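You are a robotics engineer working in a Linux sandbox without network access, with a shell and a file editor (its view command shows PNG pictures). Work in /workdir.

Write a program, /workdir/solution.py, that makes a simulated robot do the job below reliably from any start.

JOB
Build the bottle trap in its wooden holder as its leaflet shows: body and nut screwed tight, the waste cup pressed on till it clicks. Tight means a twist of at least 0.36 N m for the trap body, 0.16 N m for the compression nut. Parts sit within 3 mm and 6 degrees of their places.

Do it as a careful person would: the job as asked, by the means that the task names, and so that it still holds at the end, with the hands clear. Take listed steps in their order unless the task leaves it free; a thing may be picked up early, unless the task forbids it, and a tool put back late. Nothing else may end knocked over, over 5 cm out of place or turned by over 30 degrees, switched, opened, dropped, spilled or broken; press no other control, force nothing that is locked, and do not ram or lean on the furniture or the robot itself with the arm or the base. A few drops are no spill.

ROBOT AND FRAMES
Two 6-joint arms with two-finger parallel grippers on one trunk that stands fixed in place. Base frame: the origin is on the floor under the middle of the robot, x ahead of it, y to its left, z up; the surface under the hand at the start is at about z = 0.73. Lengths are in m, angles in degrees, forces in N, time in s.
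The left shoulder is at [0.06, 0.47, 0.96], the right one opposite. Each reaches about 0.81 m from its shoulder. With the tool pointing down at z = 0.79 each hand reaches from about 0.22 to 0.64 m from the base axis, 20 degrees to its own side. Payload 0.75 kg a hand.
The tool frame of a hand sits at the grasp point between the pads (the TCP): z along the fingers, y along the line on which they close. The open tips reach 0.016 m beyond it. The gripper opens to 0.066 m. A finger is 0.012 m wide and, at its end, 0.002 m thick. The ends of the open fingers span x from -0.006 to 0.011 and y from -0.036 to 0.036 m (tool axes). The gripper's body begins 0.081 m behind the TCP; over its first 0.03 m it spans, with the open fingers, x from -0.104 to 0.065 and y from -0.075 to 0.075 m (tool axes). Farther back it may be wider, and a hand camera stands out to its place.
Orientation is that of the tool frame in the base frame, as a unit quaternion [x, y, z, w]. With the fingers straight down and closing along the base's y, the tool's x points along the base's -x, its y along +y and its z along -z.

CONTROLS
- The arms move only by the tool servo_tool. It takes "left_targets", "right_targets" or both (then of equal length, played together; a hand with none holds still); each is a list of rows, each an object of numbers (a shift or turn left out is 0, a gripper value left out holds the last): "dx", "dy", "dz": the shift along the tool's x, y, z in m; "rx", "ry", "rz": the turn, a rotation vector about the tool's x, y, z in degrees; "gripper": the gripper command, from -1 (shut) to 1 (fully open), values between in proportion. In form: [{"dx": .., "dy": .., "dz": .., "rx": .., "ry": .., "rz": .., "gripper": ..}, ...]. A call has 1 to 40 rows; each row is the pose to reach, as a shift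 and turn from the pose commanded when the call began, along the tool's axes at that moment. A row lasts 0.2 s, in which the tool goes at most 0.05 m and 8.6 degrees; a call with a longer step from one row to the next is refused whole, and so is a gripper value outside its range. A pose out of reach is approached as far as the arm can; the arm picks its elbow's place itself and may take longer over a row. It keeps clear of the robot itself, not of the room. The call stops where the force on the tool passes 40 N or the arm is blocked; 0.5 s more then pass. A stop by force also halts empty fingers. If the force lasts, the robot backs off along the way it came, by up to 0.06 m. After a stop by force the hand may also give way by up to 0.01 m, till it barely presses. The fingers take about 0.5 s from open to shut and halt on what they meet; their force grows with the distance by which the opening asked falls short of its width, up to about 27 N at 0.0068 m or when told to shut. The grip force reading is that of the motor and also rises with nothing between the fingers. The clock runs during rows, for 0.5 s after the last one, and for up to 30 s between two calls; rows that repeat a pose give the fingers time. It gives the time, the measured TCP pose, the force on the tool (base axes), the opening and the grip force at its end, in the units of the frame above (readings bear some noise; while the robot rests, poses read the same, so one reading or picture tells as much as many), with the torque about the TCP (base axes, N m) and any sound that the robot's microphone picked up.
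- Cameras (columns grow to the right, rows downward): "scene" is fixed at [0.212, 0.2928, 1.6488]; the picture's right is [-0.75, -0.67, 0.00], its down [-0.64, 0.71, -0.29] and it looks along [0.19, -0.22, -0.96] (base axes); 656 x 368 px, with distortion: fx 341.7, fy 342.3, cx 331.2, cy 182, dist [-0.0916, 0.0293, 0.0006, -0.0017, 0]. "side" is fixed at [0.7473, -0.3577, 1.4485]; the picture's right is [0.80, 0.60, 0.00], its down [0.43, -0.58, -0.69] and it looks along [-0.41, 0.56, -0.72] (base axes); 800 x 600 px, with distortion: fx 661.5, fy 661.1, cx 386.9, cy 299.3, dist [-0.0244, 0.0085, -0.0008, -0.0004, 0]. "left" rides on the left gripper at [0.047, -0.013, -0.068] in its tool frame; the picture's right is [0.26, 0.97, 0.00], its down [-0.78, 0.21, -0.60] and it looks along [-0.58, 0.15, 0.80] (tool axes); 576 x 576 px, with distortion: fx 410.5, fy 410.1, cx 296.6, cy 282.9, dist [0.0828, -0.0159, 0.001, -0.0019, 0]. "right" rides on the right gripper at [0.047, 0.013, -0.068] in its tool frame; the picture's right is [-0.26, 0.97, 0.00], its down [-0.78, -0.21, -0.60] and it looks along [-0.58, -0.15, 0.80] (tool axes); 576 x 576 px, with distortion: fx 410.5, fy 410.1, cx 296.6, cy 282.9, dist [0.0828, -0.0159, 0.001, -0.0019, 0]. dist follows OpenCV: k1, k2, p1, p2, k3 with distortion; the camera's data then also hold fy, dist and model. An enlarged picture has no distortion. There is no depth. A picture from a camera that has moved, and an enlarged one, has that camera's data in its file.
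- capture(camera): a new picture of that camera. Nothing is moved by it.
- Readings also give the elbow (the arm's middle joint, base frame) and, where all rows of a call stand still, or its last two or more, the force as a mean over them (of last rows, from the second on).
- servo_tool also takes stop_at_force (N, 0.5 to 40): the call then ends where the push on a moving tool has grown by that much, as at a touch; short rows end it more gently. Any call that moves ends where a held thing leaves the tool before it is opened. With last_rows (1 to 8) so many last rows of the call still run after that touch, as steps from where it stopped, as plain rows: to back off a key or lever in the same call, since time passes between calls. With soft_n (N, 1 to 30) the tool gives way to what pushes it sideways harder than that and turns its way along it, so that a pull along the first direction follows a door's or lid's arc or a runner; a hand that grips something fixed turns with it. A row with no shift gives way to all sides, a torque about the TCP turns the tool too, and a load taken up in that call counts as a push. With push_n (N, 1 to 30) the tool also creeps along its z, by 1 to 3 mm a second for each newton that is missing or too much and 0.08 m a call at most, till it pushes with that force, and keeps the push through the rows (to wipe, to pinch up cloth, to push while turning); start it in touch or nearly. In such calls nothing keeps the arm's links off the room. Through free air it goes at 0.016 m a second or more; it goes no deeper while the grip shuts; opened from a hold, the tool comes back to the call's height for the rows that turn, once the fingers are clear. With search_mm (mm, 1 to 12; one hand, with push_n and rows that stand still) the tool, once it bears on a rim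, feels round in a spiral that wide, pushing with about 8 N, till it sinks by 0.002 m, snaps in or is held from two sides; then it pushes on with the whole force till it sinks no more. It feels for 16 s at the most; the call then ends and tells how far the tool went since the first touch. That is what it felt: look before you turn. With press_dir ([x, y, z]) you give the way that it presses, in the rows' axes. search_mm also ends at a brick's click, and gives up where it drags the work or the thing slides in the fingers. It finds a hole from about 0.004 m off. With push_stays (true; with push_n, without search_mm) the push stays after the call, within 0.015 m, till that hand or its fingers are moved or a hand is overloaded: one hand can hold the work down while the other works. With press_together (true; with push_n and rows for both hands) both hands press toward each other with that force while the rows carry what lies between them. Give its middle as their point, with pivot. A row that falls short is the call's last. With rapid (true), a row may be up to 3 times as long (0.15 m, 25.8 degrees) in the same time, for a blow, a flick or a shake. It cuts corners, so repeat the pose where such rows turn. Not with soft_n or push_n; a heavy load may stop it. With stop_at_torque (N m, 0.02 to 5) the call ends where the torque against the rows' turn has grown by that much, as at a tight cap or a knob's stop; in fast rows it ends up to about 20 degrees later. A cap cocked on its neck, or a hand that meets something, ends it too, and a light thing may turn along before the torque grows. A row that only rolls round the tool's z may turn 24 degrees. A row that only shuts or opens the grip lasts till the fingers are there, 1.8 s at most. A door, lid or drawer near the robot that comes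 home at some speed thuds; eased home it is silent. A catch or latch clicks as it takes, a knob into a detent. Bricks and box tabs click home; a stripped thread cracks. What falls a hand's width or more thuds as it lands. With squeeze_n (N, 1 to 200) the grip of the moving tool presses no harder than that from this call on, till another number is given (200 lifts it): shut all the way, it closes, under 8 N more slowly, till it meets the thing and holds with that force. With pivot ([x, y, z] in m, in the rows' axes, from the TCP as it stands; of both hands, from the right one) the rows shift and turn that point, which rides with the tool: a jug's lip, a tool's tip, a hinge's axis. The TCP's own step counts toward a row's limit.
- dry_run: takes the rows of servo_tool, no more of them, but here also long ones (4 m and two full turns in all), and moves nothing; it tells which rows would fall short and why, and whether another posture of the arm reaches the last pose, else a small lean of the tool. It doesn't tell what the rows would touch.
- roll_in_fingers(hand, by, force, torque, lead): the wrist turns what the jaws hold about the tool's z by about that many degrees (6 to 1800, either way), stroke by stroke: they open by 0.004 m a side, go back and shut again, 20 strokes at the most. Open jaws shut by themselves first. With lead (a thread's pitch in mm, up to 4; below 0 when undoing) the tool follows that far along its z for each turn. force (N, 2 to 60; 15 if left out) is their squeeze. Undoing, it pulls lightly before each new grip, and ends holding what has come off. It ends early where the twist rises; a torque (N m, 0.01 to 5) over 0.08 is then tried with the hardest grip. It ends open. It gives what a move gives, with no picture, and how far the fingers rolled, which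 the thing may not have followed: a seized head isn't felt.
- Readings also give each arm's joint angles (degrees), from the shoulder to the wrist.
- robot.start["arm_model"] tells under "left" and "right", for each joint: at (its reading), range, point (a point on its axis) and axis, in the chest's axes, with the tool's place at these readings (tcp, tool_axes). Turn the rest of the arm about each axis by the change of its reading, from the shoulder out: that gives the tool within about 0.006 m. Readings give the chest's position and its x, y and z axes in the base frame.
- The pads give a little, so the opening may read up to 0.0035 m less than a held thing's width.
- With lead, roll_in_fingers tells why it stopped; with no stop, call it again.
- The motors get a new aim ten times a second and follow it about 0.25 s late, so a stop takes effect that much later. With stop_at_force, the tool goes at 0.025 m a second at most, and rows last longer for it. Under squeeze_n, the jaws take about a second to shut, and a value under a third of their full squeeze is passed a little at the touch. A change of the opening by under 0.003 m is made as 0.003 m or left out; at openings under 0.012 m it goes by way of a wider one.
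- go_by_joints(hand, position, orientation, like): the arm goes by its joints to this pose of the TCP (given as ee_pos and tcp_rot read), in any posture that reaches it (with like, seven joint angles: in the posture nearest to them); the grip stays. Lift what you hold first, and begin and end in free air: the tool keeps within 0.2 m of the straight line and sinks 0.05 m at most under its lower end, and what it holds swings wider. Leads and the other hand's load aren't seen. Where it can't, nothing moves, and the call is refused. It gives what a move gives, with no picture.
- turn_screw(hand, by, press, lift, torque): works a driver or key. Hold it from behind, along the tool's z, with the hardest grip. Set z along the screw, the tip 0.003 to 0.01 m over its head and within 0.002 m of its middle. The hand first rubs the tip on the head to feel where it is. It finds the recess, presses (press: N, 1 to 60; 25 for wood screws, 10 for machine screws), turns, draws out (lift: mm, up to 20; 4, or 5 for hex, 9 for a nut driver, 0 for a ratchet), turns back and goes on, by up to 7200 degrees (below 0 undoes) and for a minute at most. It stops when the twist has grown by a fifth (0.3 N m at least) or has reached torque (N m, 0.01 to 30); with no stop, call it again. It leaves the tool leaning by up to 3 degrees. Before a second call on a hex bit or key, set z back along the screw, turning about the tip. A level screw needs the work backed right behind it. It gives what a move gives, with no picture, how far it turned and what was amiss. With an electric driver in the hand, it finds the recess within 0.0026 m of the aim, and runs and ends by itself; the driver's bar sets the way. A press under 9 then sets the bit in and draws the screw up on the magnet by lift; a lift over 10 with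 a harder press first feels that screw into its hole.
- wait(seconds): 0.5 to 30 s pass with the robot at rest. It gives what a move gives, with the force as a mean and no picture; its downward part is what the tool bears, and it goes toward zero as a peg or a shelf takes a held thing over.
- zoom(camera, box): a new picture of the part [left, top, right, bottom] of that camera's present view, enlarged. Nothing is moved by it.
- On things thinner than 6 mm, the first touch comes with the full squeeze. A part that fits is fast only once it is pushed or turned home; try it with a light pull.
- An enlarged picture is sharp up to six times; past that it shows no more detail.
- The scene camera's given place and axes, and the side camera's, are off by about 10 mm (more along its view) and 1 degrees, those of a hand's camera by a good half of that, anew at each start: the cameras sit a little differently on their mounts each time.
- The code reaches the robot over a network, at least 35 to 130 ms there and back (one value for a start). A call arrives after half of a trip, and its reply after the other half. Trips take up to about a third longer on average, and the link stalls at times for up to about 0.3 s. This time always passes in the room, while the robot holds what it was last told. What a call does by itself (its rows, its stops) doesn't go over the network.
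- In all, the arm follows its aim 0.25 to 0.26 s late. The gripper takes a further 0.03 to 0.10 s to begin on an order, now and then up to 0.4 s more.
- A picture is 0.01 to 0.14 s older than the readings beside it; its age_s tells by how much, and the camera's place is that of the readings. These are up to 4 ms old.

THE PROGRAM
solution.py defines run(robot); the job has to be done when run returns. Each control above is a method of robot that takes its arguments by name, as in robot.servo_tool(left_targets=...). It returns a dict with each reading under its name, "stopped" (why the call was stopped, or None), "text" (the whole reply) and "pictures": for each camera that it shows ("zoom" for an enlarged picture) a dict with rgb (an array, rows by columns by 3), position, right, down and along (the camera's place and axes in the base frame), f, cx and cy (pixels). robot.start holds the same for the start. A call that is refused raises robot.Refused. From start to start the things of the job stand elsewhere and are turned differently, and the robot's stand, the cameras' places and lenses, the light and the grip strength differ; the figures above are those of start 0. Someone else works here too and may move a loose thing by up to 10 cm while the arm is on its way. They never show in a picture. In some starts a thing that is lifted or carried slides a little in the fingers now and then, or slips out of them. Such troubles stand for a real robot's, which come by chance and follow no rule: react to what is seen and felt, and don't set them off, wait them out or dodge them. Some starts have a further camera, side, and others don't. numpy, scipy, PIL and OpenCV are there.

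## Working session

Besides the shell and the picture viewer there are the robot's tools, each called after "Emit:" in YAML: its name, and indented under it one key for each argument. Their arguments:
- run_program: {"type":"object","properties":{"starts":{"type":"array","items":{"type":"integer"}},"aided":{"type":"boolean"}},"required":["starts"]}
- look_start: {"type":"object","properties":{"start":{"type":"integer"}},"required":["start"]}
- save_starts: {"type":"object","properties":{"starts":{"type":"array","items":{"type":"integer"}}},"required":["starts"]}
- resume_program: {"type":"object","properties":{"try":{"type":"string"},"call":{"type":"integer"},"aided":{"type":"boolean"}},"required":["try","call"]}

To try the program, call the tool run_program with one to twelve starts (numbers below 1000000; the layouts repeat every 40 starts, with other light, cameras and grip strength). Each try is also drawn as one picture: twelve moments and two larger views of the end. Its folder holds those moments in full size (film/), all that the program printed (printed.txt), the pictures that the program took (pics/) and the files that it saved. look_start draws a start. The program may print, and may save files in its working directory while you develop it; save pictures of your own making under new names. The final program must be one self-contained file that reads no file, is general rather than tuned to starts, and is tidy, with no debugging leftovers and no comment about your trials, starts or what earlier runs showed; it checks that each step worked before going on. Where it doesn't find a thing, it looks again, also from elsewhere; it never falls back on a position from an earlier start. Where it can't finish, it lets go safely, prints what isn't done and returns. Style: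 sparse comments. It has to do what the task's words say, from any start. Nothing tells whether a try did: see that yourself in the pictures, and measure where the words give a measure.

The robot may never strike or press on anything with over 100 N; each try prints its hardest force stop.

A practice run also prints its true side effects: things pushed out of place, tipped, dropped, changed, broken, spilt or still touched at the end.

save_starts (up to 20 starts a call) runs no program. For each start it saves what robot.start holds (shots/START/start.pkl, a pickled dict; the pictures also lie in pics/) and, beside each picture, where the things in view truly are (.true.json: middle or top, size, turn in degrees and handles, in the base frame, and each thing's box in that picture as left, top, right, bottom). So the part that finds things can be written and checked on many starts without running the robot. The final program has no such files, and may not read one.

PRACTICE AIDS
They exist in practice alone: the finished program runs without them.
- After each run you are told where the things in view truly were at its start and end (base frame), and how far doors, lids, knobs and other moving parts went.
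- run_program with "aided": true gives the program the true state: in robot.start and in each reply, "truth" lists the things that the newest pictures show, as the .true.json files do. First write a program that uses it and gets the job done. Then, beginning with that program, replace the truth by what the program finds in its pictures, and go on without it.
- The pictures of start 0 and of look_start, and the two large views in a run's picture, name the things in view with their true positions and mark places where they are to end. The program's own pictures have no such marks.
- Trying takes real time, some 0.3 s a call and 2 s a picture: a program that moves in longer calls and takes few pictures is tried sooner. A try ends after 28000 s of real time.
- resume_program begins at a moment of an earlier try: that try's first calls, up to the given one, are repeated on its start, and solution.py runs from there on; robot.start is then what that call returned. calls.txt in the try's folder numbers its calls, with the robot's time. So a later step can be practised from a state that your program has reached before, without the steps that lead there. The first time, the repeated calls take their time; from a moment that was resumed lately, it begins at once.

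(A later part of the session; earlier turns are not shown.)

View /workdir/v/a.png

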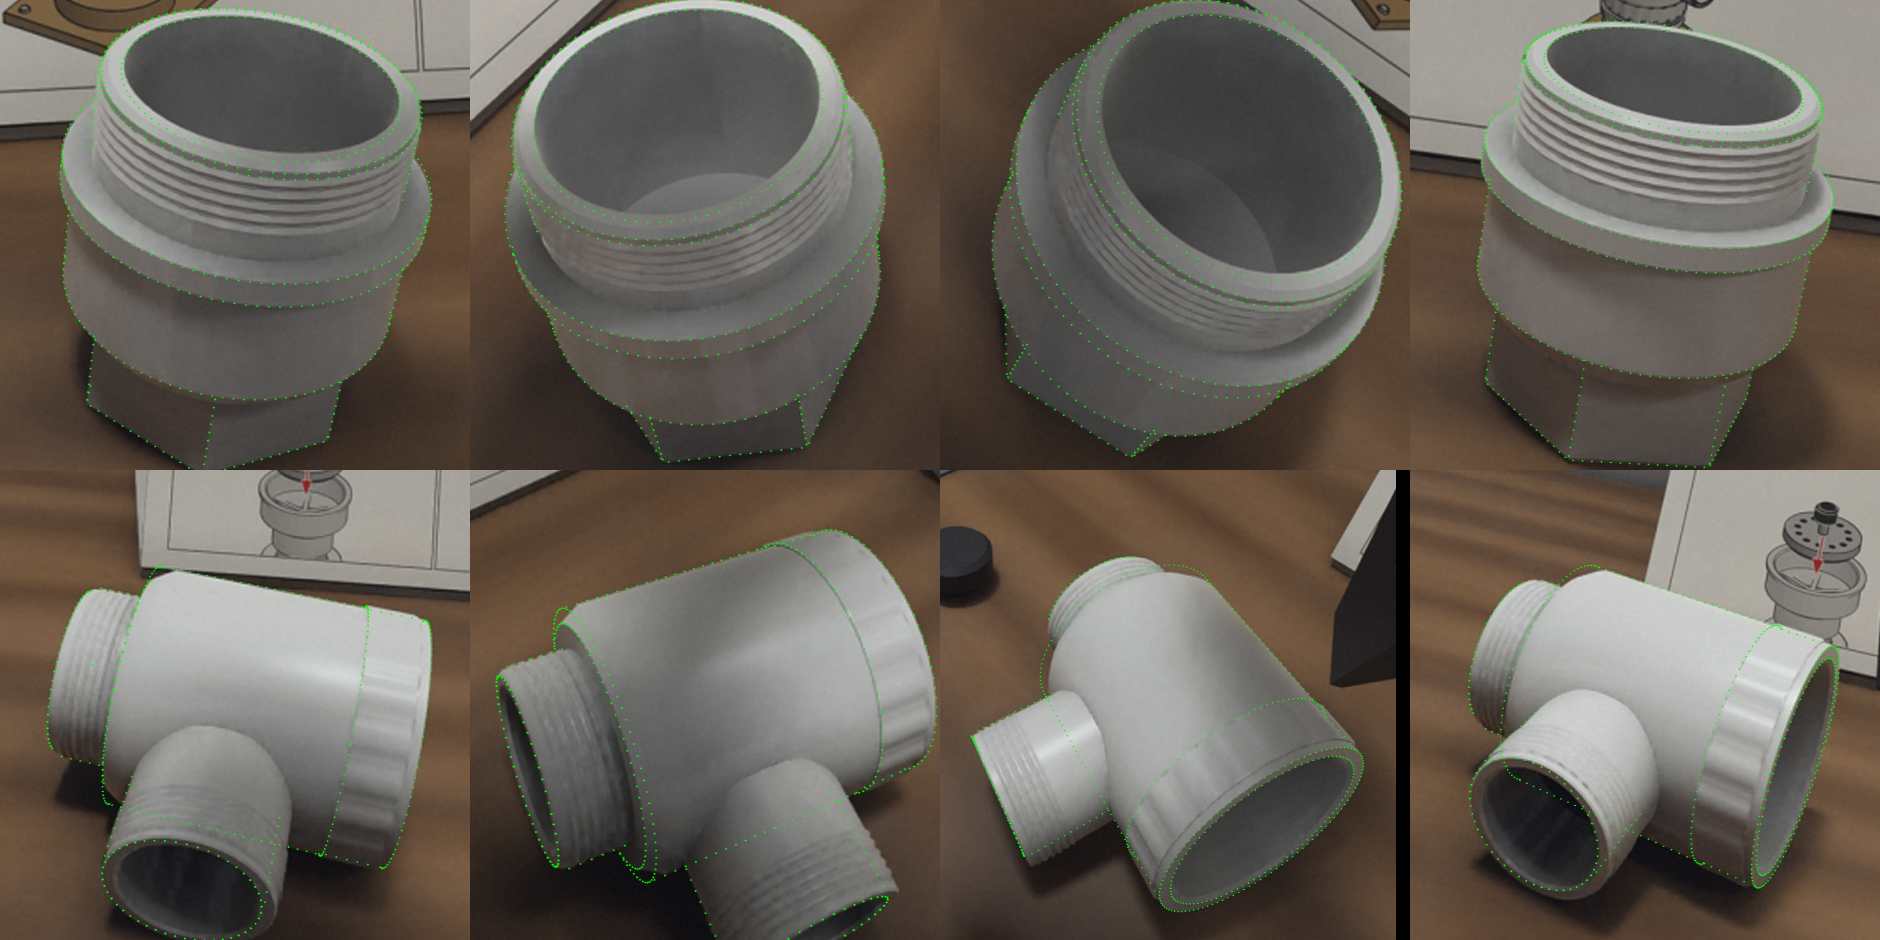

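View /workdir/v/b.png

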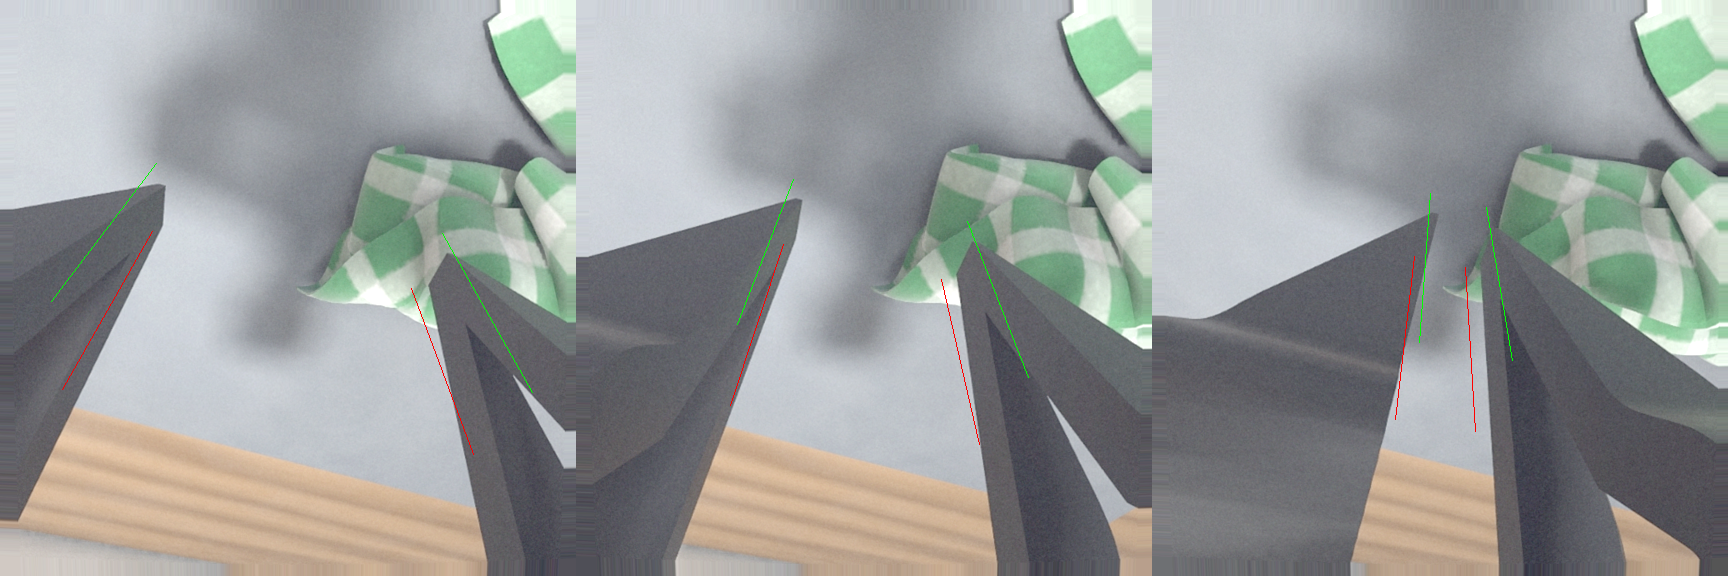

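```bash
cd /workdir; ls; ls dev runs v | head -100; cat dev/base.py; cat util.py
```

```text
dev
pics
rect.py
runs
shots
solution.py
start0
summ.py
t.py
t2.py
util.py
v
dev:
__pycache__
base.py
bundle.py
vis0.py

runs:
001_start0
003_start0
004_start0
005_start0
007_start0
007_start1
007_start2
008_start0
009_start0

v:
Ts.pkl
Ts2.pkl
a.png
b.png
c.png
d.png
fric.pkl
sc0.png
sc12.png
sc18.png
sc6.png
summ.txt
import numpy as np, pickle, time, os
from scipy.spatial.transform import Rotation as Rot
def pose(R=np.eye(3),p=(0,0,0)):
    T=np.eye(4); T[:3,:3]=R; T[:3,3]=p; return T
def rot(v): return Rot.from_rotvec(v).as_matrix()
def rvec(R): return Rot.from_matrix(R).as_rotvec()
inv=np.linalg.inv
class Log:
    """Robot proxy that keeps every call."""
    def __init__(s,robot):
        s.r=robot; s.start=robot.start; s.Refused=robot.Refused; s.f=open('log.pkl','wb'); s.n=0
        s.put('start',{},robot.start)
    def put(s,name,kw,r):
        d={k:v for k,v in r.items()}
        if 'pictures' in d:
            import cv2
            d['pictures']={c:{**{a:b for a,b in p.items() if a!='rgb'},'png':cv2.imencode('.png',p['rgb'],[cv2.IMWRITE_PNG_COMPRESSION,1])[1]} for c,p in d['pictures'].items()}
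        pickle.dump((s.n,name,kw,d),s.f); s.f.flush()
    def note(s,**kw): pickle.dump((s.n,'note',kw,{}),s.f); s.f.flush()
    def __getattr__(s,name):
        def call(**kw):
            s.n+=1
            r=getattr(s.r,name)(**kw); s.put(name,kw,r); return r
        return call
def readlog(run):
    import glob,cv2
    f=open(glob.glob(f'/workdir/runs/{run}*/log.pkl')[0],'rb'); out=[]
    while True:
        try: e=pickle.load(f)
        except Exception: break
        for p in e[3].get('pictures',{}).values(): p['rgb']=cv2.imdecode(p.pop('png'),1)
        out.append(e)
    return out
def reading(r,h): return pose(Rot.from_quat(r[h+'_tcp_rot']).as_matrix(),r[h+'_ee_pos'])
class Kin:
    def __init__(s,m,chest=(0,0,0.96)):
        k=[0,1,3,4,5,6]
        s.at=np.radians(m['at'])[k]; s.pt=np.array(m['point'])[k]+chest; s.ax=np.array(m['axis'])[k]; s.ax/=np.linalg.norm(s.ax,axis=1)[:,None]
        s.rng=np.radians(m['range'])[k]
        s.T0=pose(Rot.from_matrix(np.array(m['tool_axes']).T).as_matrix(),np.array(m['tcp'])+chest)
    def fk(s,q,full=False):
        T=np.eye(4); P=[];A=[]
        for i in range(6):
            P.append(T[:3,:3]@s.pt[i]+T[:3,3]); A.append(T[:3,:3]@s.ax[i])
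            R=rot(s.ax[i]*(q[i]-s.at[i])); T=T@pose(R,s.pt[i]-R@s.pt[i])
        T=T@s.T0
        if not full: return T
        P=np.array(P);A=np.array(A)
        return T,np.vstack([np.cross(A,T[:3,3]-P).T,A.T]),P,A
    def ik(s,T,q):
        q=np.array(q,float)
        for _ in range(60):
            F,J,_,_=s.fk(q,True)
            e=np.r_[T[:3,3]-F[:3,3],rvec(T[:3,:3]@F[:3,:3].T)]
            if np.abs(e).max()<1e-6: return q
            d=np.linalg.solve(J.T@J+1e-6*np.eye(6),J.T@e); q+=d*min(1,0.3/np.abs(d).max())
        return None
def joints(r,h): return np.radians(r[h+'_joint angles'])[[0,1,3,4,5,6]]
DOWN=np.diag([-1.,1,-1])
def tool(yaw=0,tilt=0,az=None):
    """yaw: heading of -x tool; tilt: lean of the fingers toward azimuth az"""
    az=yaw if az is None else az
    a=np.radians(az)
    return rot(np.radians(tilt)*np.array([np.sin(a),-np.cos(a),0]))@rot([0,0,np.radians(yaw)])@DOWN
class Arm0:
    def __init__(s,robot,h):
        s.r=robot;s.h=h;s.last=robot.start;s.cmd=reading(robot.start,h);s.kin=Kin(robot.start['arm_model'][h])
    def rows(s,Ts,grip=None,**kw):
        out=[]
        for T in Ts:
            D=inv(s.cmd)@T; v=np.degrees(rvec(D[:3,:3]))
            row=dict(dx=D[0,3],dy=D[1,3],dz=D[2,3],rx=v[0],ry=v[1],rz=v[2]); row={k:float(x) for k,x in row.items()}
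            if grip is not None: row['gripper']=grip
            out.append(row)
        s.last=s.r.servo_tool(**{s.h+'_targets':out},**kw); s.cmd=Ts[-1].copy(); s.r.note(hand=s.h,cmd=s.cmd)
        if s.last['stopped']: print('stopped',s.last['stopped'])
        return s.last
    def line(s,T,step=0.03,ang=7,hold=1,**kw):
        A=s.cmd; v=rvec(T[:3,:3]@A[:3,:3].T); d=T[:3,3]-A[:3,3]
        n=max(1,int(np.ceil(max(np.linalg.norm(d)/step,np.degrees(np.linalg.norm(v))/ang))))
        Ts=[pose(rot(v*k/n)@A[:3,:3],A[:3,3]+d*k/n) for k in range(1,n+1)]+[T]*hold
        for i in range(0,len(Ts),40): r=s.rows(Ts[i:i+40],**kw)
        return r
    def go(s,T,like=None):
        kw={} if like is None else {'like':like}
        s.last=s.r.go_by_joints(hand=s.h,position=[float(x) for x in T[:3,3]],orientation=[float(x) for x in Rot.from_matrix(T[:3,:3]).as_quat()],**kw); s.cmd=T.copy(); s.r.note(hand=s.h,cmd=s.cmd)
        return s.last
    @property
    def T(s): return reading(s.last,s.h)
def project(p,X):
    P=np.asarray(X,float)-p['position']; a=P@p['along']; u=P@p['right']/a; v=P@p['down']/a
    k=p.get('dist',[0]*5); r2=u*u+v*v; d=1+k[0]*r2+k[1]*r2*r2
    return np.stack([p['f']*(u*d+2*k[2]*u*v+k[3]*(r2+2*u*u))+p['cx'],p.get('fy',p['f'])*(v*d+k[2]*(r2+2*v*v)+2*k[3]*u*v)+p['cy']],-1)
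def zoom_at(robot,cam,p,X,times):
    h,w=p['rgb'].shape[:2]; u,v=project(p,X)
    a,b=w/times/2,h/times/2
    u=np.clip(u,a,w-a); v=np.clip(v,b,h-b)
    return robot.zoom(camera=cam,box=[float(u-a),float(v-b),float(u+a),float(v+b)])
import json,glob,os,pickle,numpy as np,cv2
def mont(ims,cols,path,scale=1.0,labels=None):
    ims=[cv2.resize(i,None,fx=scale,fy=scale,interpolation=cv2.INTER_AREA if scale<1 else cv2.INTER_CUBIC) if scale!=1 else i.copy() for i in ims]
    ims=[cv2.cvtColor(i,cv2.COLOR_GRAY2BGR) if i.ndim==2 else i for i in ims]
    h=max(i.shape[0] for i in ims); w=max(i.shape[1] for i in ims)
    rows=(len(ims)+cols-1)//cols
    o=np.zeros((rows*h,cols*w,3),np.uint8)
    for j,im in enumerate(ims):
        if labels is not None: cv2.putText(im,str(labels[j]),(4,18),0,0.6,(0,255,255),2)
        o[(j//cols)*h:(j//cols)*h+im.shape[0],(j%cols)*w:(j%cols)*w+im.shape[1]]=im
    cv2.imwrite(path,o)
def start(s): return pickle.load(open(f'shots/{s}/start.pkl','rb'))
def truth(s):
    th={}
    for f in glob.glob(f'shots/{s}/pics/*.true.json'):
        for t in json.load(open(f))['things']: th[t['name']]=t
    return th
def bgr(p): return cv2.cvtColor(p['rgb'],cv2.COLOR_RGB2BGR)
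```

```bash
cd /workdir; cat dev/vis0.py; cat dev/bundle.py; cat t.py; cat solution.py
```

```text
import numpy as np, cv2
from base import pose,rot,rvec,inv
from scipy import ndimage
MM=1e-3
def apply(T,P): return P@T[:3,:3].T+T[:3,3]
def twist(d): return pose(rot(d[3:]),d[:3])
class View:
    def __init__(s,pic):
        from scipy.spatial.transform import Rotation as Rot
        s.T=pose(Rot.from_matrix(np.c_[pic['right'],pic['down'],pic['along']]).as_matrix(),pic['position'])
        s.f=float(pic['f']); s.c=np.array([pic['cx'],pic['cy']],float); rgb=pic['rgb']
        if 'dist' in pic:
            K=np.array([[s.f,0,s.c[0]],[0,pic['fy'],s.c[1]],[0,0,1]]); N=K.copy(); N[1,1]=s.f
            m=cv2.initUndistortRectifyMap(K,np.array(pic['dist'],float),None,N,rgb.shape[1::-1],cv2.CV_32FC1)
            rgb=cv2.remap(rgb,m[0],m[1],cv2.INTER_CUBIC,borderMode=cv2.BORDER_REPLICATE)
        s.rgb=rgb; s.size=np.array(rgb.shape[1::-1])
        g=np.log(cv2.GaussianBlur(rgb.astype('f4'),(0,0),0.8)+25)
        s.feat=np.dstack([g.mean(2),g[...,0]-g[...,2],g[...,1]-(g[...,0]+g[...,2])/2]).astype('f4')
    def px(s,P): return P[...,:2]/np.maximum(P[...,2:],1e-3)*s.f+s.c
class Lathe:
    def __init__(s,profile,rings=None,frame=np.eye(4),sil=True):
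        s.prof=np.array(profile,float)*MM; s.frame=frame; s.sil=sil
        s.rings=s.prof[s.prof[:,0]>0] if rings is None else np.array(rings,float).reshape(-1,2)*MM
        s.z0=s.prof[:,1].min()-MM; s.res=0.2*MM
        cells=(s.prof-[0,s.z0])/s.res
        m=np.zeros((int(cells[:,1].max())+6,int(cells[:,0].max())+6),'u1')
        cv2.fillPoly(m,[np.round(cells*16).astype('i4')],1,shift=4)
        s.solid=cv2.erode(m,np.ones((5,5),'u1')).astype(bool)
    def edges(s,eye,step):
        P,D,I=[],[],[]; e=apply(inv(s.frame),eye)
        for k,(r,z) in enumerate(s.rings):
            a=np.linspace(0,2*np.pi,max(12,int(2*np.pi*r/step)),endpoint=False)
            P.append(np.c_[r*np.cos(a),r*np.sin(a),a*0+z]); D.append(np.c_[-np.sin(a),np.cos(a),a*0]); I.append(a*0+k)
        if s.sil:
            for k,((r0,z0),(r1,z1)) in enumerate(zip(s.prof[:-1],s.prof[1:])):
                if z1-z0<2.5*MM or r0<=0: continue
                c=(r0+(r1-r0)/(z1-z0)*(e[2]-z0))/np.hypot(*e[:2])
                if abs(c)>=1: continue
                n=max(1,int((z1-z0)/step)); t=(np.arange(n)[:,None]+0.5)/n
                for sg in (-1,1):
                    a=np.arctan2(e[1],e[0])+sg*np.arccos(c); u=np.array([np.cos(a),np.sin(a)])
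                    p,q=np.r_[r0*u,z0],np.r_[r1*u,z1]
                    P.append(p+t*(q-p)); D.append(np.tile((q-p)/np.linalg.norm(q-p),(n,1))); I.append(np.full(n,50+k))
        if not P: return np.zeros((0,3)),np.zeros((0,3)),np.zeros(0)
        return apply(s.frame,np.vstack(P)),np.vstack(D)@s.frame[:3,:3].T,np.concatenate(I)
    def hides(s,P,eye):
        F=inv(s.frame); P=apply(F,P); d=apply(F,eye)-P; L=np.linalg.norm(d,axis=1,keepdims=True); d/=L
        t=np.r_[np.arange(0.5,6,0.5),np.arange(6,130,1.0)]*MM
        X=P[:,None]+d[:,None]*np.minimum(t[None],L)[...,None]
        i=np.clip(((X[...,2]-s.z0)/s.res+.5).astype(int),0,s.solid.shape[0]-1); j=np.minimum((np.hypot(X[...,0],X[...,1])/s.res+.5).astype(int),s.solid.shape[1]-1)
        return s.solid[i,j].any(1)
class Prism:
    def __init__(s,poly,z0,z1,which='tbv',frame=np.eye(4),solid=True):
        s.poly=np.array(poly,float)*MM; s.z=(z0*MM,z1*MM); s.which=which; s.frame=frame; s.solid=solid
        d=np.roll(s.poly,-1,0)-s.poly; n=np.c_[d[:,1],-d[:,0]]/np.linalg.norm(d,axis=1)[:,None]
        s.N=np.vstack([np.c_[n,n[:,0]*0],[0,0,1],[0,0,-1]]); s.d=np.r_[(n*s.poly).sum(1),s.z[1],-s.z[0]]-0.3*MM
    def edges(s,eye,step):
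        segs=[]
        for a,b in zip(s.poly,np.roll(s.poly,-1,0)):
            if 'b' in s.which: segs.append((np.r_[a,s.z[0]],np.r_[b,s.z[0]],0))
            if 't' in s.which: segs.append((np.r_[a,s.z[1]],np.r_[b,s.z[1]],1))
            if 'v' in s.which: segs.append((np.r_[a,s.z[0]],np.r_[a,s.z[1]],2))
        P,D,I=[],[],[]
        for p,q,k in segs:
            L=np.linalg.norm(q-p); n=max(1,int(L/step)); t=(np.arange(n)[:,None]+0.5)/n
            P.append(p+t*(q-p)); D.append(np.tile((q-p)/L,(n,1))); I.append(np.full(n,k))
        return apply(s.frame,np.vstack(P)),np.vstack(D)@s.frame[:3,:3].T,np.concatenate(I)
    def hides(s,P,eye):
        if not s.solid: return np.zeros(len(P),bool)
        F=inv(s.frame); a=apply(F,P)@s.N.T-s.d; b=apply(F,eye)@s.N.T-s.d
        t=a/(a-b+1e-12)
        return ~((a>0)&(b>0)).any(1)&(np.where(a>0,t,0).max(1)<np.where(b>0,t,1).min(1))
def ngon(n,r,a0=0): a=np.radians(a0)+np.arange(n)*2*np.pi/n; return np.c_[r*np.cos(a),r*np.sin(a)]
def rectp(a,b): return [(a,-b),(a,b),(-a,b),(-a,-b)]
def edges(shape,eye,step,vis=True):
    E=[c.edges(eye,step) for c in shape]
    P=np.vstack([e[0] for e in E]); D=np.vstack([e[1] for e in E]); I=np.concatenate([e[2]+100*k for k,e in enumerate(E)]).astype(int)
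    ok=np.ones(len(P),bool)
    for c in shape: ok[ok]=~c.hides(P[ok],eye)
    return (P[ok],D[ok],I[ok]) if vis else (P,D,I,ok)
def scan(v,P,D,reach):
    """P,D in camera axes. returns px, normal, offsets, response"""
    u=v.px(P); t=v.px(P+1e-4*D)-u; t/=np.linalg.norm(t,axis=1,keepdims=True)+1e-12; n=np.c_[-t[:,1],t[:,0]]
    s=np.arange(-reach-1,reach+1.01,0.5); acc=0
    for k in (-2,0,2):
        g=(u[:,None]+n[:,None]*s[None,:,None]+k*t[:,None]).astype('f4')
        acc=acc+cv2.remap(v.feat,g[...,0],g[...,1],cv2.INTER_CUBIC,borderMode=cv2.BORDER_REPLICATE)/3
    m=np.linalg.norm(acc[:,2:]-acc[:,:-2],axis=2)
    a,b,c=m[:,:-2],m[:,1:-1],m[:,2:]
    peak=(b>a)&(b>=c); off=s[2:-2]+np.where(peak,0.25*(a-c)/np.minimum(a-2*b+c,-1e-9),0)
    return u,n,off,np.where(peak,b*b/(b*b+0.02**2),0)
def jac(v,P,n):
    g=np.c_[n,-(n*P[:,:2]).sum(1)/P[:,2]]*(v.f/P[:,2:]); return g
def fit(v,shape,T,sig,reach=(12,5,3),step=None,mask=None):
    """T: part in the camera. sig: prior sigmas of a twist in the part's axes"""
    T0=T.copy(); sig=np.array(sig,float)
    for R in reach:
        st=step or 5*T[2,3]/v.f
        P,D,I=edges(shape,inv(T)[:3,3],st)
        Pc=apply(T,P); u=v.px(Pc); ok=((u>3)&(u<v.size-4)).all(1)&(Pc[:,2]>0.01)
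        if mask is not None: ok[ok]=~mask[u[ok,1].astype(int),u[ok,0].astype(int)]
        P,D,I,Pc=P[ok],D[ok],I[ok],Pc[ok]
        if len(P)<10: return T,0,None
        u,n,off,resp=scan(v,Pc,D@T[:3,:3].T,R)
        g=jac(v,Pc,n)@T[:3,:3]; J=np.c_[g,np.cross(P,g)]
        E=inv(T0)@T; d0=np.r_[E[:3,3],rvec(E[:3,:3])]; d=np.zeros(6)
        for sg in np.geomspace(R/2,max(0.6,R/6),8):
            r=off-(J@d)[:,None]; w=resp*np.exp(-r*r/(2*sg*sg)); W=w.sum(1); r=(w*r).sum(1)/(W+1e-12); W=W/(W+0.2)
            A=(J.T*W)@J/sg**2*0.3+np.diag(sig**-2); d+=np.linalg.solve(A,(J.T*W)@r/sg**2*0.3-(d0+d)/sig**2)
        T=T@twist(d)
    rr=off-(J@d)[:,None]
    hit=(resp*np.exp(-rr*rr/2)).max(1)
    return T,hit.mean(),dict(P=P,I=I,n=n,r=r,W=W,hit=hit,u=u+n*(J@d)[:,None],A=A,off=rr,resp=resp,D=D)
def shift_search(v,shape,T,rad):
    P,D,I=edges(shape,inv(T)[:3,3],6*T[2,3]/v.f); Pc=apply(T,P); u=v.px(Pc); t=v.px(Pc+1e-4*D@T[:3,:3].T)-u
    k=np.round(np.arctan2(t[:,1],t[:,0])/np.pi*12).astype(int)%12
    f=cv2.GaussianBlur(v.feat,(0,0),1); gx=cv2.Sobel(f,-1,1,0)/8; gy=cv2.Sobel(f,-1,0,1)/8
    acc=np.zeros((2*rad+1,)*2,'f4'); pad=rad+300
    for j in range(12):
        a=j*np.pi/12; n=((-gx*np.sin(a)+gy*np.cos(a))**2).sum(2); tt=((gx*np.cos(a)+gy*np.sin(a))**2).sum(2)
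        m=n/(n+12*tt+0.015**2); m=np.pad(cv2.GaussianBlur(cv2.dilate(m,np.ones((3,3))),(0,0),1.5),pad)
        for x,y in np.round(u[k==j]).astype(int)+pad:
            if rad<=x<m.shape[1]-rad and rad<=y<m.shape[0]-rad: acc+=m[y-rad:y+rad+1,x-rad:x+rad+1]
    y,x=np.unravel_index(acc.argmax(),acc.shape); c=u.mean(0)
    a=np.r_[(c-v.c)/v.f,1]; b=np.r_[(c+[x-rad,y-rad]-v.c)/v.f,1]; a/=np.linalg.norm(a); b/=np.linalg.norm(b)
    return pose(rot(np.cross(a,b)))@T
def draw(v,shape,T,k=2,img=None,col=(0,255,0)):
    im=cv2.resize(v.rgb[...,::-1],None,fx=k,fy=k,interpolation=cv2.INTER_CUBIC) if img is None else img
    P,D,I=edges(shape,inv(T)[:3,3],5*T[2,3]/v.f)
    for x,y in (v.px(apply(T,P))+0.5)*k-0.5: cv2.circle(im,(int(x*16),int(y*16)),14,col,-1,cv2.LINE_AA,4)
    return im
def crop(v,im,T,X,rad,k=2,out=500):
    c=(v.px(apply(T,np.array(X,float)))+.5)*k; r=rad*v.f/T[2,3]*k
    M=np.array([[1,0,r-c[0]],[0,1,r-c[1]]])*out/(2*r)
    return cv2.warpAffine(im,M,(out,out),flags=cv2.INTER_AREA)
HOLDER=[Prism(rectp(54.95,54.95),0,8,'t'),Lathe([(0,8),(41.8,8),(41.8,24),(0,24)],[(41.8,8),(41.8,24)]),Prism(ngon(6,23.74),10,24,'t',solid=False)]+[Lathe([(0,8),(3.6,8),(3.6,8.5),(0,8.5)],[(3.6,8.5)],pose(p=(x*45*MM,y*45*MM,0)),False) for x in(-1,1) for y in (-1,1)]
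from vis0 import *
def bundle(build,p,views,Ts,sig,psig,reaches=(8,6,5,4,3,3,2.5,2.5),masks=None,quiet=False):
    p=np.array(p,float); p0=p.copy(); psig=np.array(psig,float)*np.ones(len(p)); Ts=list(Ts); T0=list(Ts); sig=np.array(sig,float)
    for R in reaches:
        sh=build(p); shs=[build(p+1e-5*np.eye(len(p))[k]) for k in range(len(p))]
        items=[]
        for i,v in enumerate(views):
            T=Ts[i]; eye=inv(T)[:3,3]; st=4*T[2,3]/v.f
            P,D,I,ok=edges(sh,eye,st,False); Pc=apply(T,P); u=v.px(Pc); ok&=((u>3)&(u<v.size-4)).all(1)
            if masks is not None and masks[i] is not None: ok[ok]=~masks[i][u[ok,1].astype(int),u[ok,0].astype(int)]
            dP=[]
            for s2 in shs:
                Q=np.vstack([c.edges(eye,st)[0] for c in s2])
                dP.append((Q-P)[ok]/1e-5 if Q.shape==P.shape else 0*P[ok])
            P,D,Pc=P[ok],D[ok],Pc[ok]
            u,n,off,resp=scan(v,Pc,D@T[:3,:3].T,R); g=jac(v,Pc,n)@T[:3,:3]
            E=inv(T0[i])@T
            items.append((np.c_[g,np.cross(P,g)],np.array([(g*x).sum(1) for x in dP]).T,off,resp,np.r_[E[:3,3],rvec(E[:3,:3])]))
        ds=np.zeros((len(views),6)); dp=np.zeros(len(p))
        for sg in np.geomspace(R/2,max(0.6,R/5),8):
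            S=np.diag(psig**-2); b=-(p+dp-p0)/psig**2; keep=[]; hits=[]
            for (J,K,off,resp,d0),d in zip(items,ds):
                r=off-(J@d+K@dp)[:,None]; w=resp*np.exp(-r*r/(2*sg*sg)); W=w.sum(1); hits.append((resp*np.exp(-r*r/2)).max(1).mean()); r=(w*r).sum(1)/(W+1e-12); W=W/(W+0.2)/sg**2
                A=inv((J.T*W)@J+np.diag(sig**-2)); B=(J.T*W)@K; a=(J.T*W)@r-(d0+d)/sig**2
                S+=(K.T*W)@K-B.T@A@B; b+=(K.T*W)@r-B.T@A@a; keep.append((A,B,a))
            x=np.linalg.solve(S,b); dp+=x
            for i,(A,B,a) in enumerate(keep): ds[i]+=A@(a-B@x)
        p=p+dp; Ts=[T@twist(d) for T,d in zip(Ts,ds)]
    if not quiet: print('p',np.round(p,2).tolist(),'\n sd',np.round(np.sqrt(np.diag(inv(S))),2).tolist(),'hit',np.round(np.mean(hits),2))
    return p,Ts
import sys; sys.path.insert(0,'dev')
from base import *; from util import *; from bundle import *
lg=readlog('009'); Z={}
th={t['name']:t for t in lg[0][3]['truth']}
def small(p):
    q=dict(p); q['rgb']=cv2.resize(p['rgb'],None,fx=.6,fy=.6,interpolation=cv2.INTER_AREA); k=.6; q['f']=p['f']*k; q['cx']=(p['cx']+.5)*k-.5; q['cy']=(p['cy']+.5)*k-.5; return q
for n,name,kw,d in lg:
    if name=='note' and 'part' in kw: part=kw['part']
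    if name=='zoom': Z.setdefault(part,[]).append(View(small(d['pictures']['zoom'])))
def RY(a): return rot([0,np.radians(a),0])
def RZ(a): return rot([0,0,np.radians(a)])
def bowl(p):
    hx,z1,r1,z2,rf,z3,rn,rt,ri,H,zt=p
    return [Lathe([(0,0),(19,0),(19,z1),(r1,z1),(r1,z2),(rf,z2),(rf,z3),(rn,z3),(rn,zt),(rt,H),(ri,H),(ri,22),(0,22)],[(r1,z1),(rf,z2),(rf,z3),(rn,zt),(rt,H),(ri,H)],sil=True),Prism(ngon(6,hx),0,z1,'bv')]
def body(p):
    rm,rb,z1,r,z2,rc,z3,rn,H,ri,zo,ro,L,roi,rti,rt,rot_=p
    return [Lathe([(rm,0),(rb,2),(rb,z1),(r,z1),(r,z2),(rc,z3),(rn,z3),(rn,H-1),(rt,H),(rti,H),(rti,60),(ri,60),(ri,0)],[(rm,0),(ri,0),(r,z2),(rc,z3),(rt,H),(rti,H),(r+.3,z1)]),
            Lathe([(roi,24),(ro,24),(ro,L-1),(rot_,L),(roi,L)],[(rot_,L),(roi,L)],pose(RY(90),[0,0,zo*MM]))]
def tube(p):
    r,z1,rc,z2,r2,zc,rt,H,ri=p
    return [Lathe([(ri,0),(r,0),(r,z1),(rc,z1),(rc,z2),(r2,z2),(r2,zc),(rt,H),(ri,H)],[(r,0.5),(rc,z1),(rc,z2),(r2,z2),(r2,zc),(ri,H)])]
def cup(p):
    r0,z1,r1,R,H,ri,zi,r2,z2=p
    return [Lathe([(16,0),(r0,0),(r0,15),(r1,z1),(r1,H-3),(R,z2),(R,H),(ri,H),(r2,zi),(12,17),(16,17)],[(r0,0),(r1,z1),(R,H),(ri,H),(r2,zi)])]
def nut(p):
    R,rt,H,ri,z1,z0=p
    return [Lathe([(22,0),(R,0),(R,H-1),(rt,H),(ri,H),(ri,z1),(22,z1)],[(R,z0),(rt,H),(ri,H),(ri,z1)])]
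def strainer(p):
    R,z0,z1,rk,zk,H,rs,rt=p
    return [Lathe([(0,0),(R,z0),(R,z1),(rs,z1),(rs,zk),(rk,zk),(rk,H-1),(rt,H),(0,H)],[(R,z0),(R,z1),(rk,zk),(rt,H)])]
def seal(p):
    ri,R,H,c,ci=p
    return [Lathe([(ri,ci),(ri+ci,0),(R-c,0),(R,c),(R,H-c),(R-c,H),(ri+ci,H),(ri,H-ci)],[(ri,ci),(R,c),(R,H-c),(ri,H-ci)])]
def up(n,yaw=0): c=th[n]['centre']; return pose(RZ(yaw),[c[0],c[1],th[n]['foot_top_z'][0]])
c=np.array(th['trap body']['centre']); Rb=RZ(165)@RY(13)@rot([np.pi/2,0,0])
jobs={'trap bowl':(bowl,[23.1,20,27,39.3,29,43.3,24.5,23.5,21,60,59],[2,3,2,3,.01,3,2,.3,2,.1,.3],[up('trap bowl',-22)]),
 'trap body':(body,[27.8,28.8,14,28,62.5,25,66,21,80,25.5,44,17,52,14,17,20.3,16.3],[1,.01,2,.3,2,2,2,2,.1,2,4,2,2,2,2,1,1],[pose(Rb,c-Rb@[.0115,0,.04])])}
out=[]
for n,(b,p,ps,Ws) in jobs.items():
    V=Z[n][:4] if 'seal' in n else Z[n]; best=None
    for W in Ws:
        Ts=[];sc=0
        for v in V:
            T=shift_search(v,b(p),inv(v.T)@W,90); T,s,_=fit(v,b(p),T,[.004]*3+[.01,.01,.2],(10,7,5)); Ts.append(T); sc+=s
        if best is None or sc>best[0]: best=(sc,Ts)
    print(n); p,Ts=bundle(b,p,V,best[1],[.005]*3+[.02,.02,.1],ps,(8,6,6,5,5,4,4,3,3,2.5,2.5))
    if n=='trap body': print([np.round((v.T@T)[2,:],3) for v,T in zip(V,Ts)])
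    if n=='trap bowl': print([np.round(np.degrees(rvec((v.T@T)[:3,:3])),1) for v,T in zip(V,Ts)])
    out+=[crop(v,draw(v,b(p),T,3),T,[0,0,th[n]['size'][2]/2],max(th[n]['size'])*.68,3,out=470)[::-1,::-1] for v,T in list(zip(V,Ts))[1:]]
mont(out,4,'v/a.png')
import sys; sys.path.insert(0,'/workdir/dev')
from base import *
def run(robot):
    robot=Log(robot)
    th={t['name']:t for t in robot.start['truth']}
    L,R=Arm0(robot,'left'),Arm0(robot,'right')
    R.go(pose(tool(0),[0.3,-0.5,1.0]))
    for A,sg,names in ((L,1,['trap body','trap bowl','basket strainer','bowl seal','tube seal']),(R,-1,['waste cup','inlet tube','compression nut','tube stand'])):
        for n in names:
            c=np.array(th[n]['centre']); az0=np.degrees(np.arctan2(c[1]-sg*0.47,c[0]-0.06))
            for daz,tilt,dist in ((0,0,0.11),(0,30,0.14),(-40,15,0.13),(50,15,0.13),(20,42,0.19)):
                az=az0+daz*sg; Rm=tool(az,tilt)
                if n=='inlet tube': dist+=0.05
                if n=='trap bowl' and tilt<20: Rm=tool(az,20,az0)
                p=c-Rm@np.array([-0.3*dist+0.02,0,dist]); p[2]=max(p[2],0.86 if sg>0 else 0.88)
                T=pose(Rm,p); q=A.kin.ik(T,joints(robot.start,A.h))
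                if q is None or q[2]<0.1: print('skip',n,daz); continue
                try: A.go(T,like=[float(x) for x in np.degrees(np.insert(q,2,0))])
                except robot.Refused as e: print(n,e); continue
                robot.note(part=n,h=A.h)
                pic=robot.capture(camera=A.h)['pictures'][A.h]
                zoom_at(robot,A.h,pic,c,min(4,np.linalg.norm(c-pic['position'])/(0.105 if n in('inlet tube','trap body') else 0.075)))
        A.go(pose(tool(0),[0.3,0.5*sg,1.0]))
```

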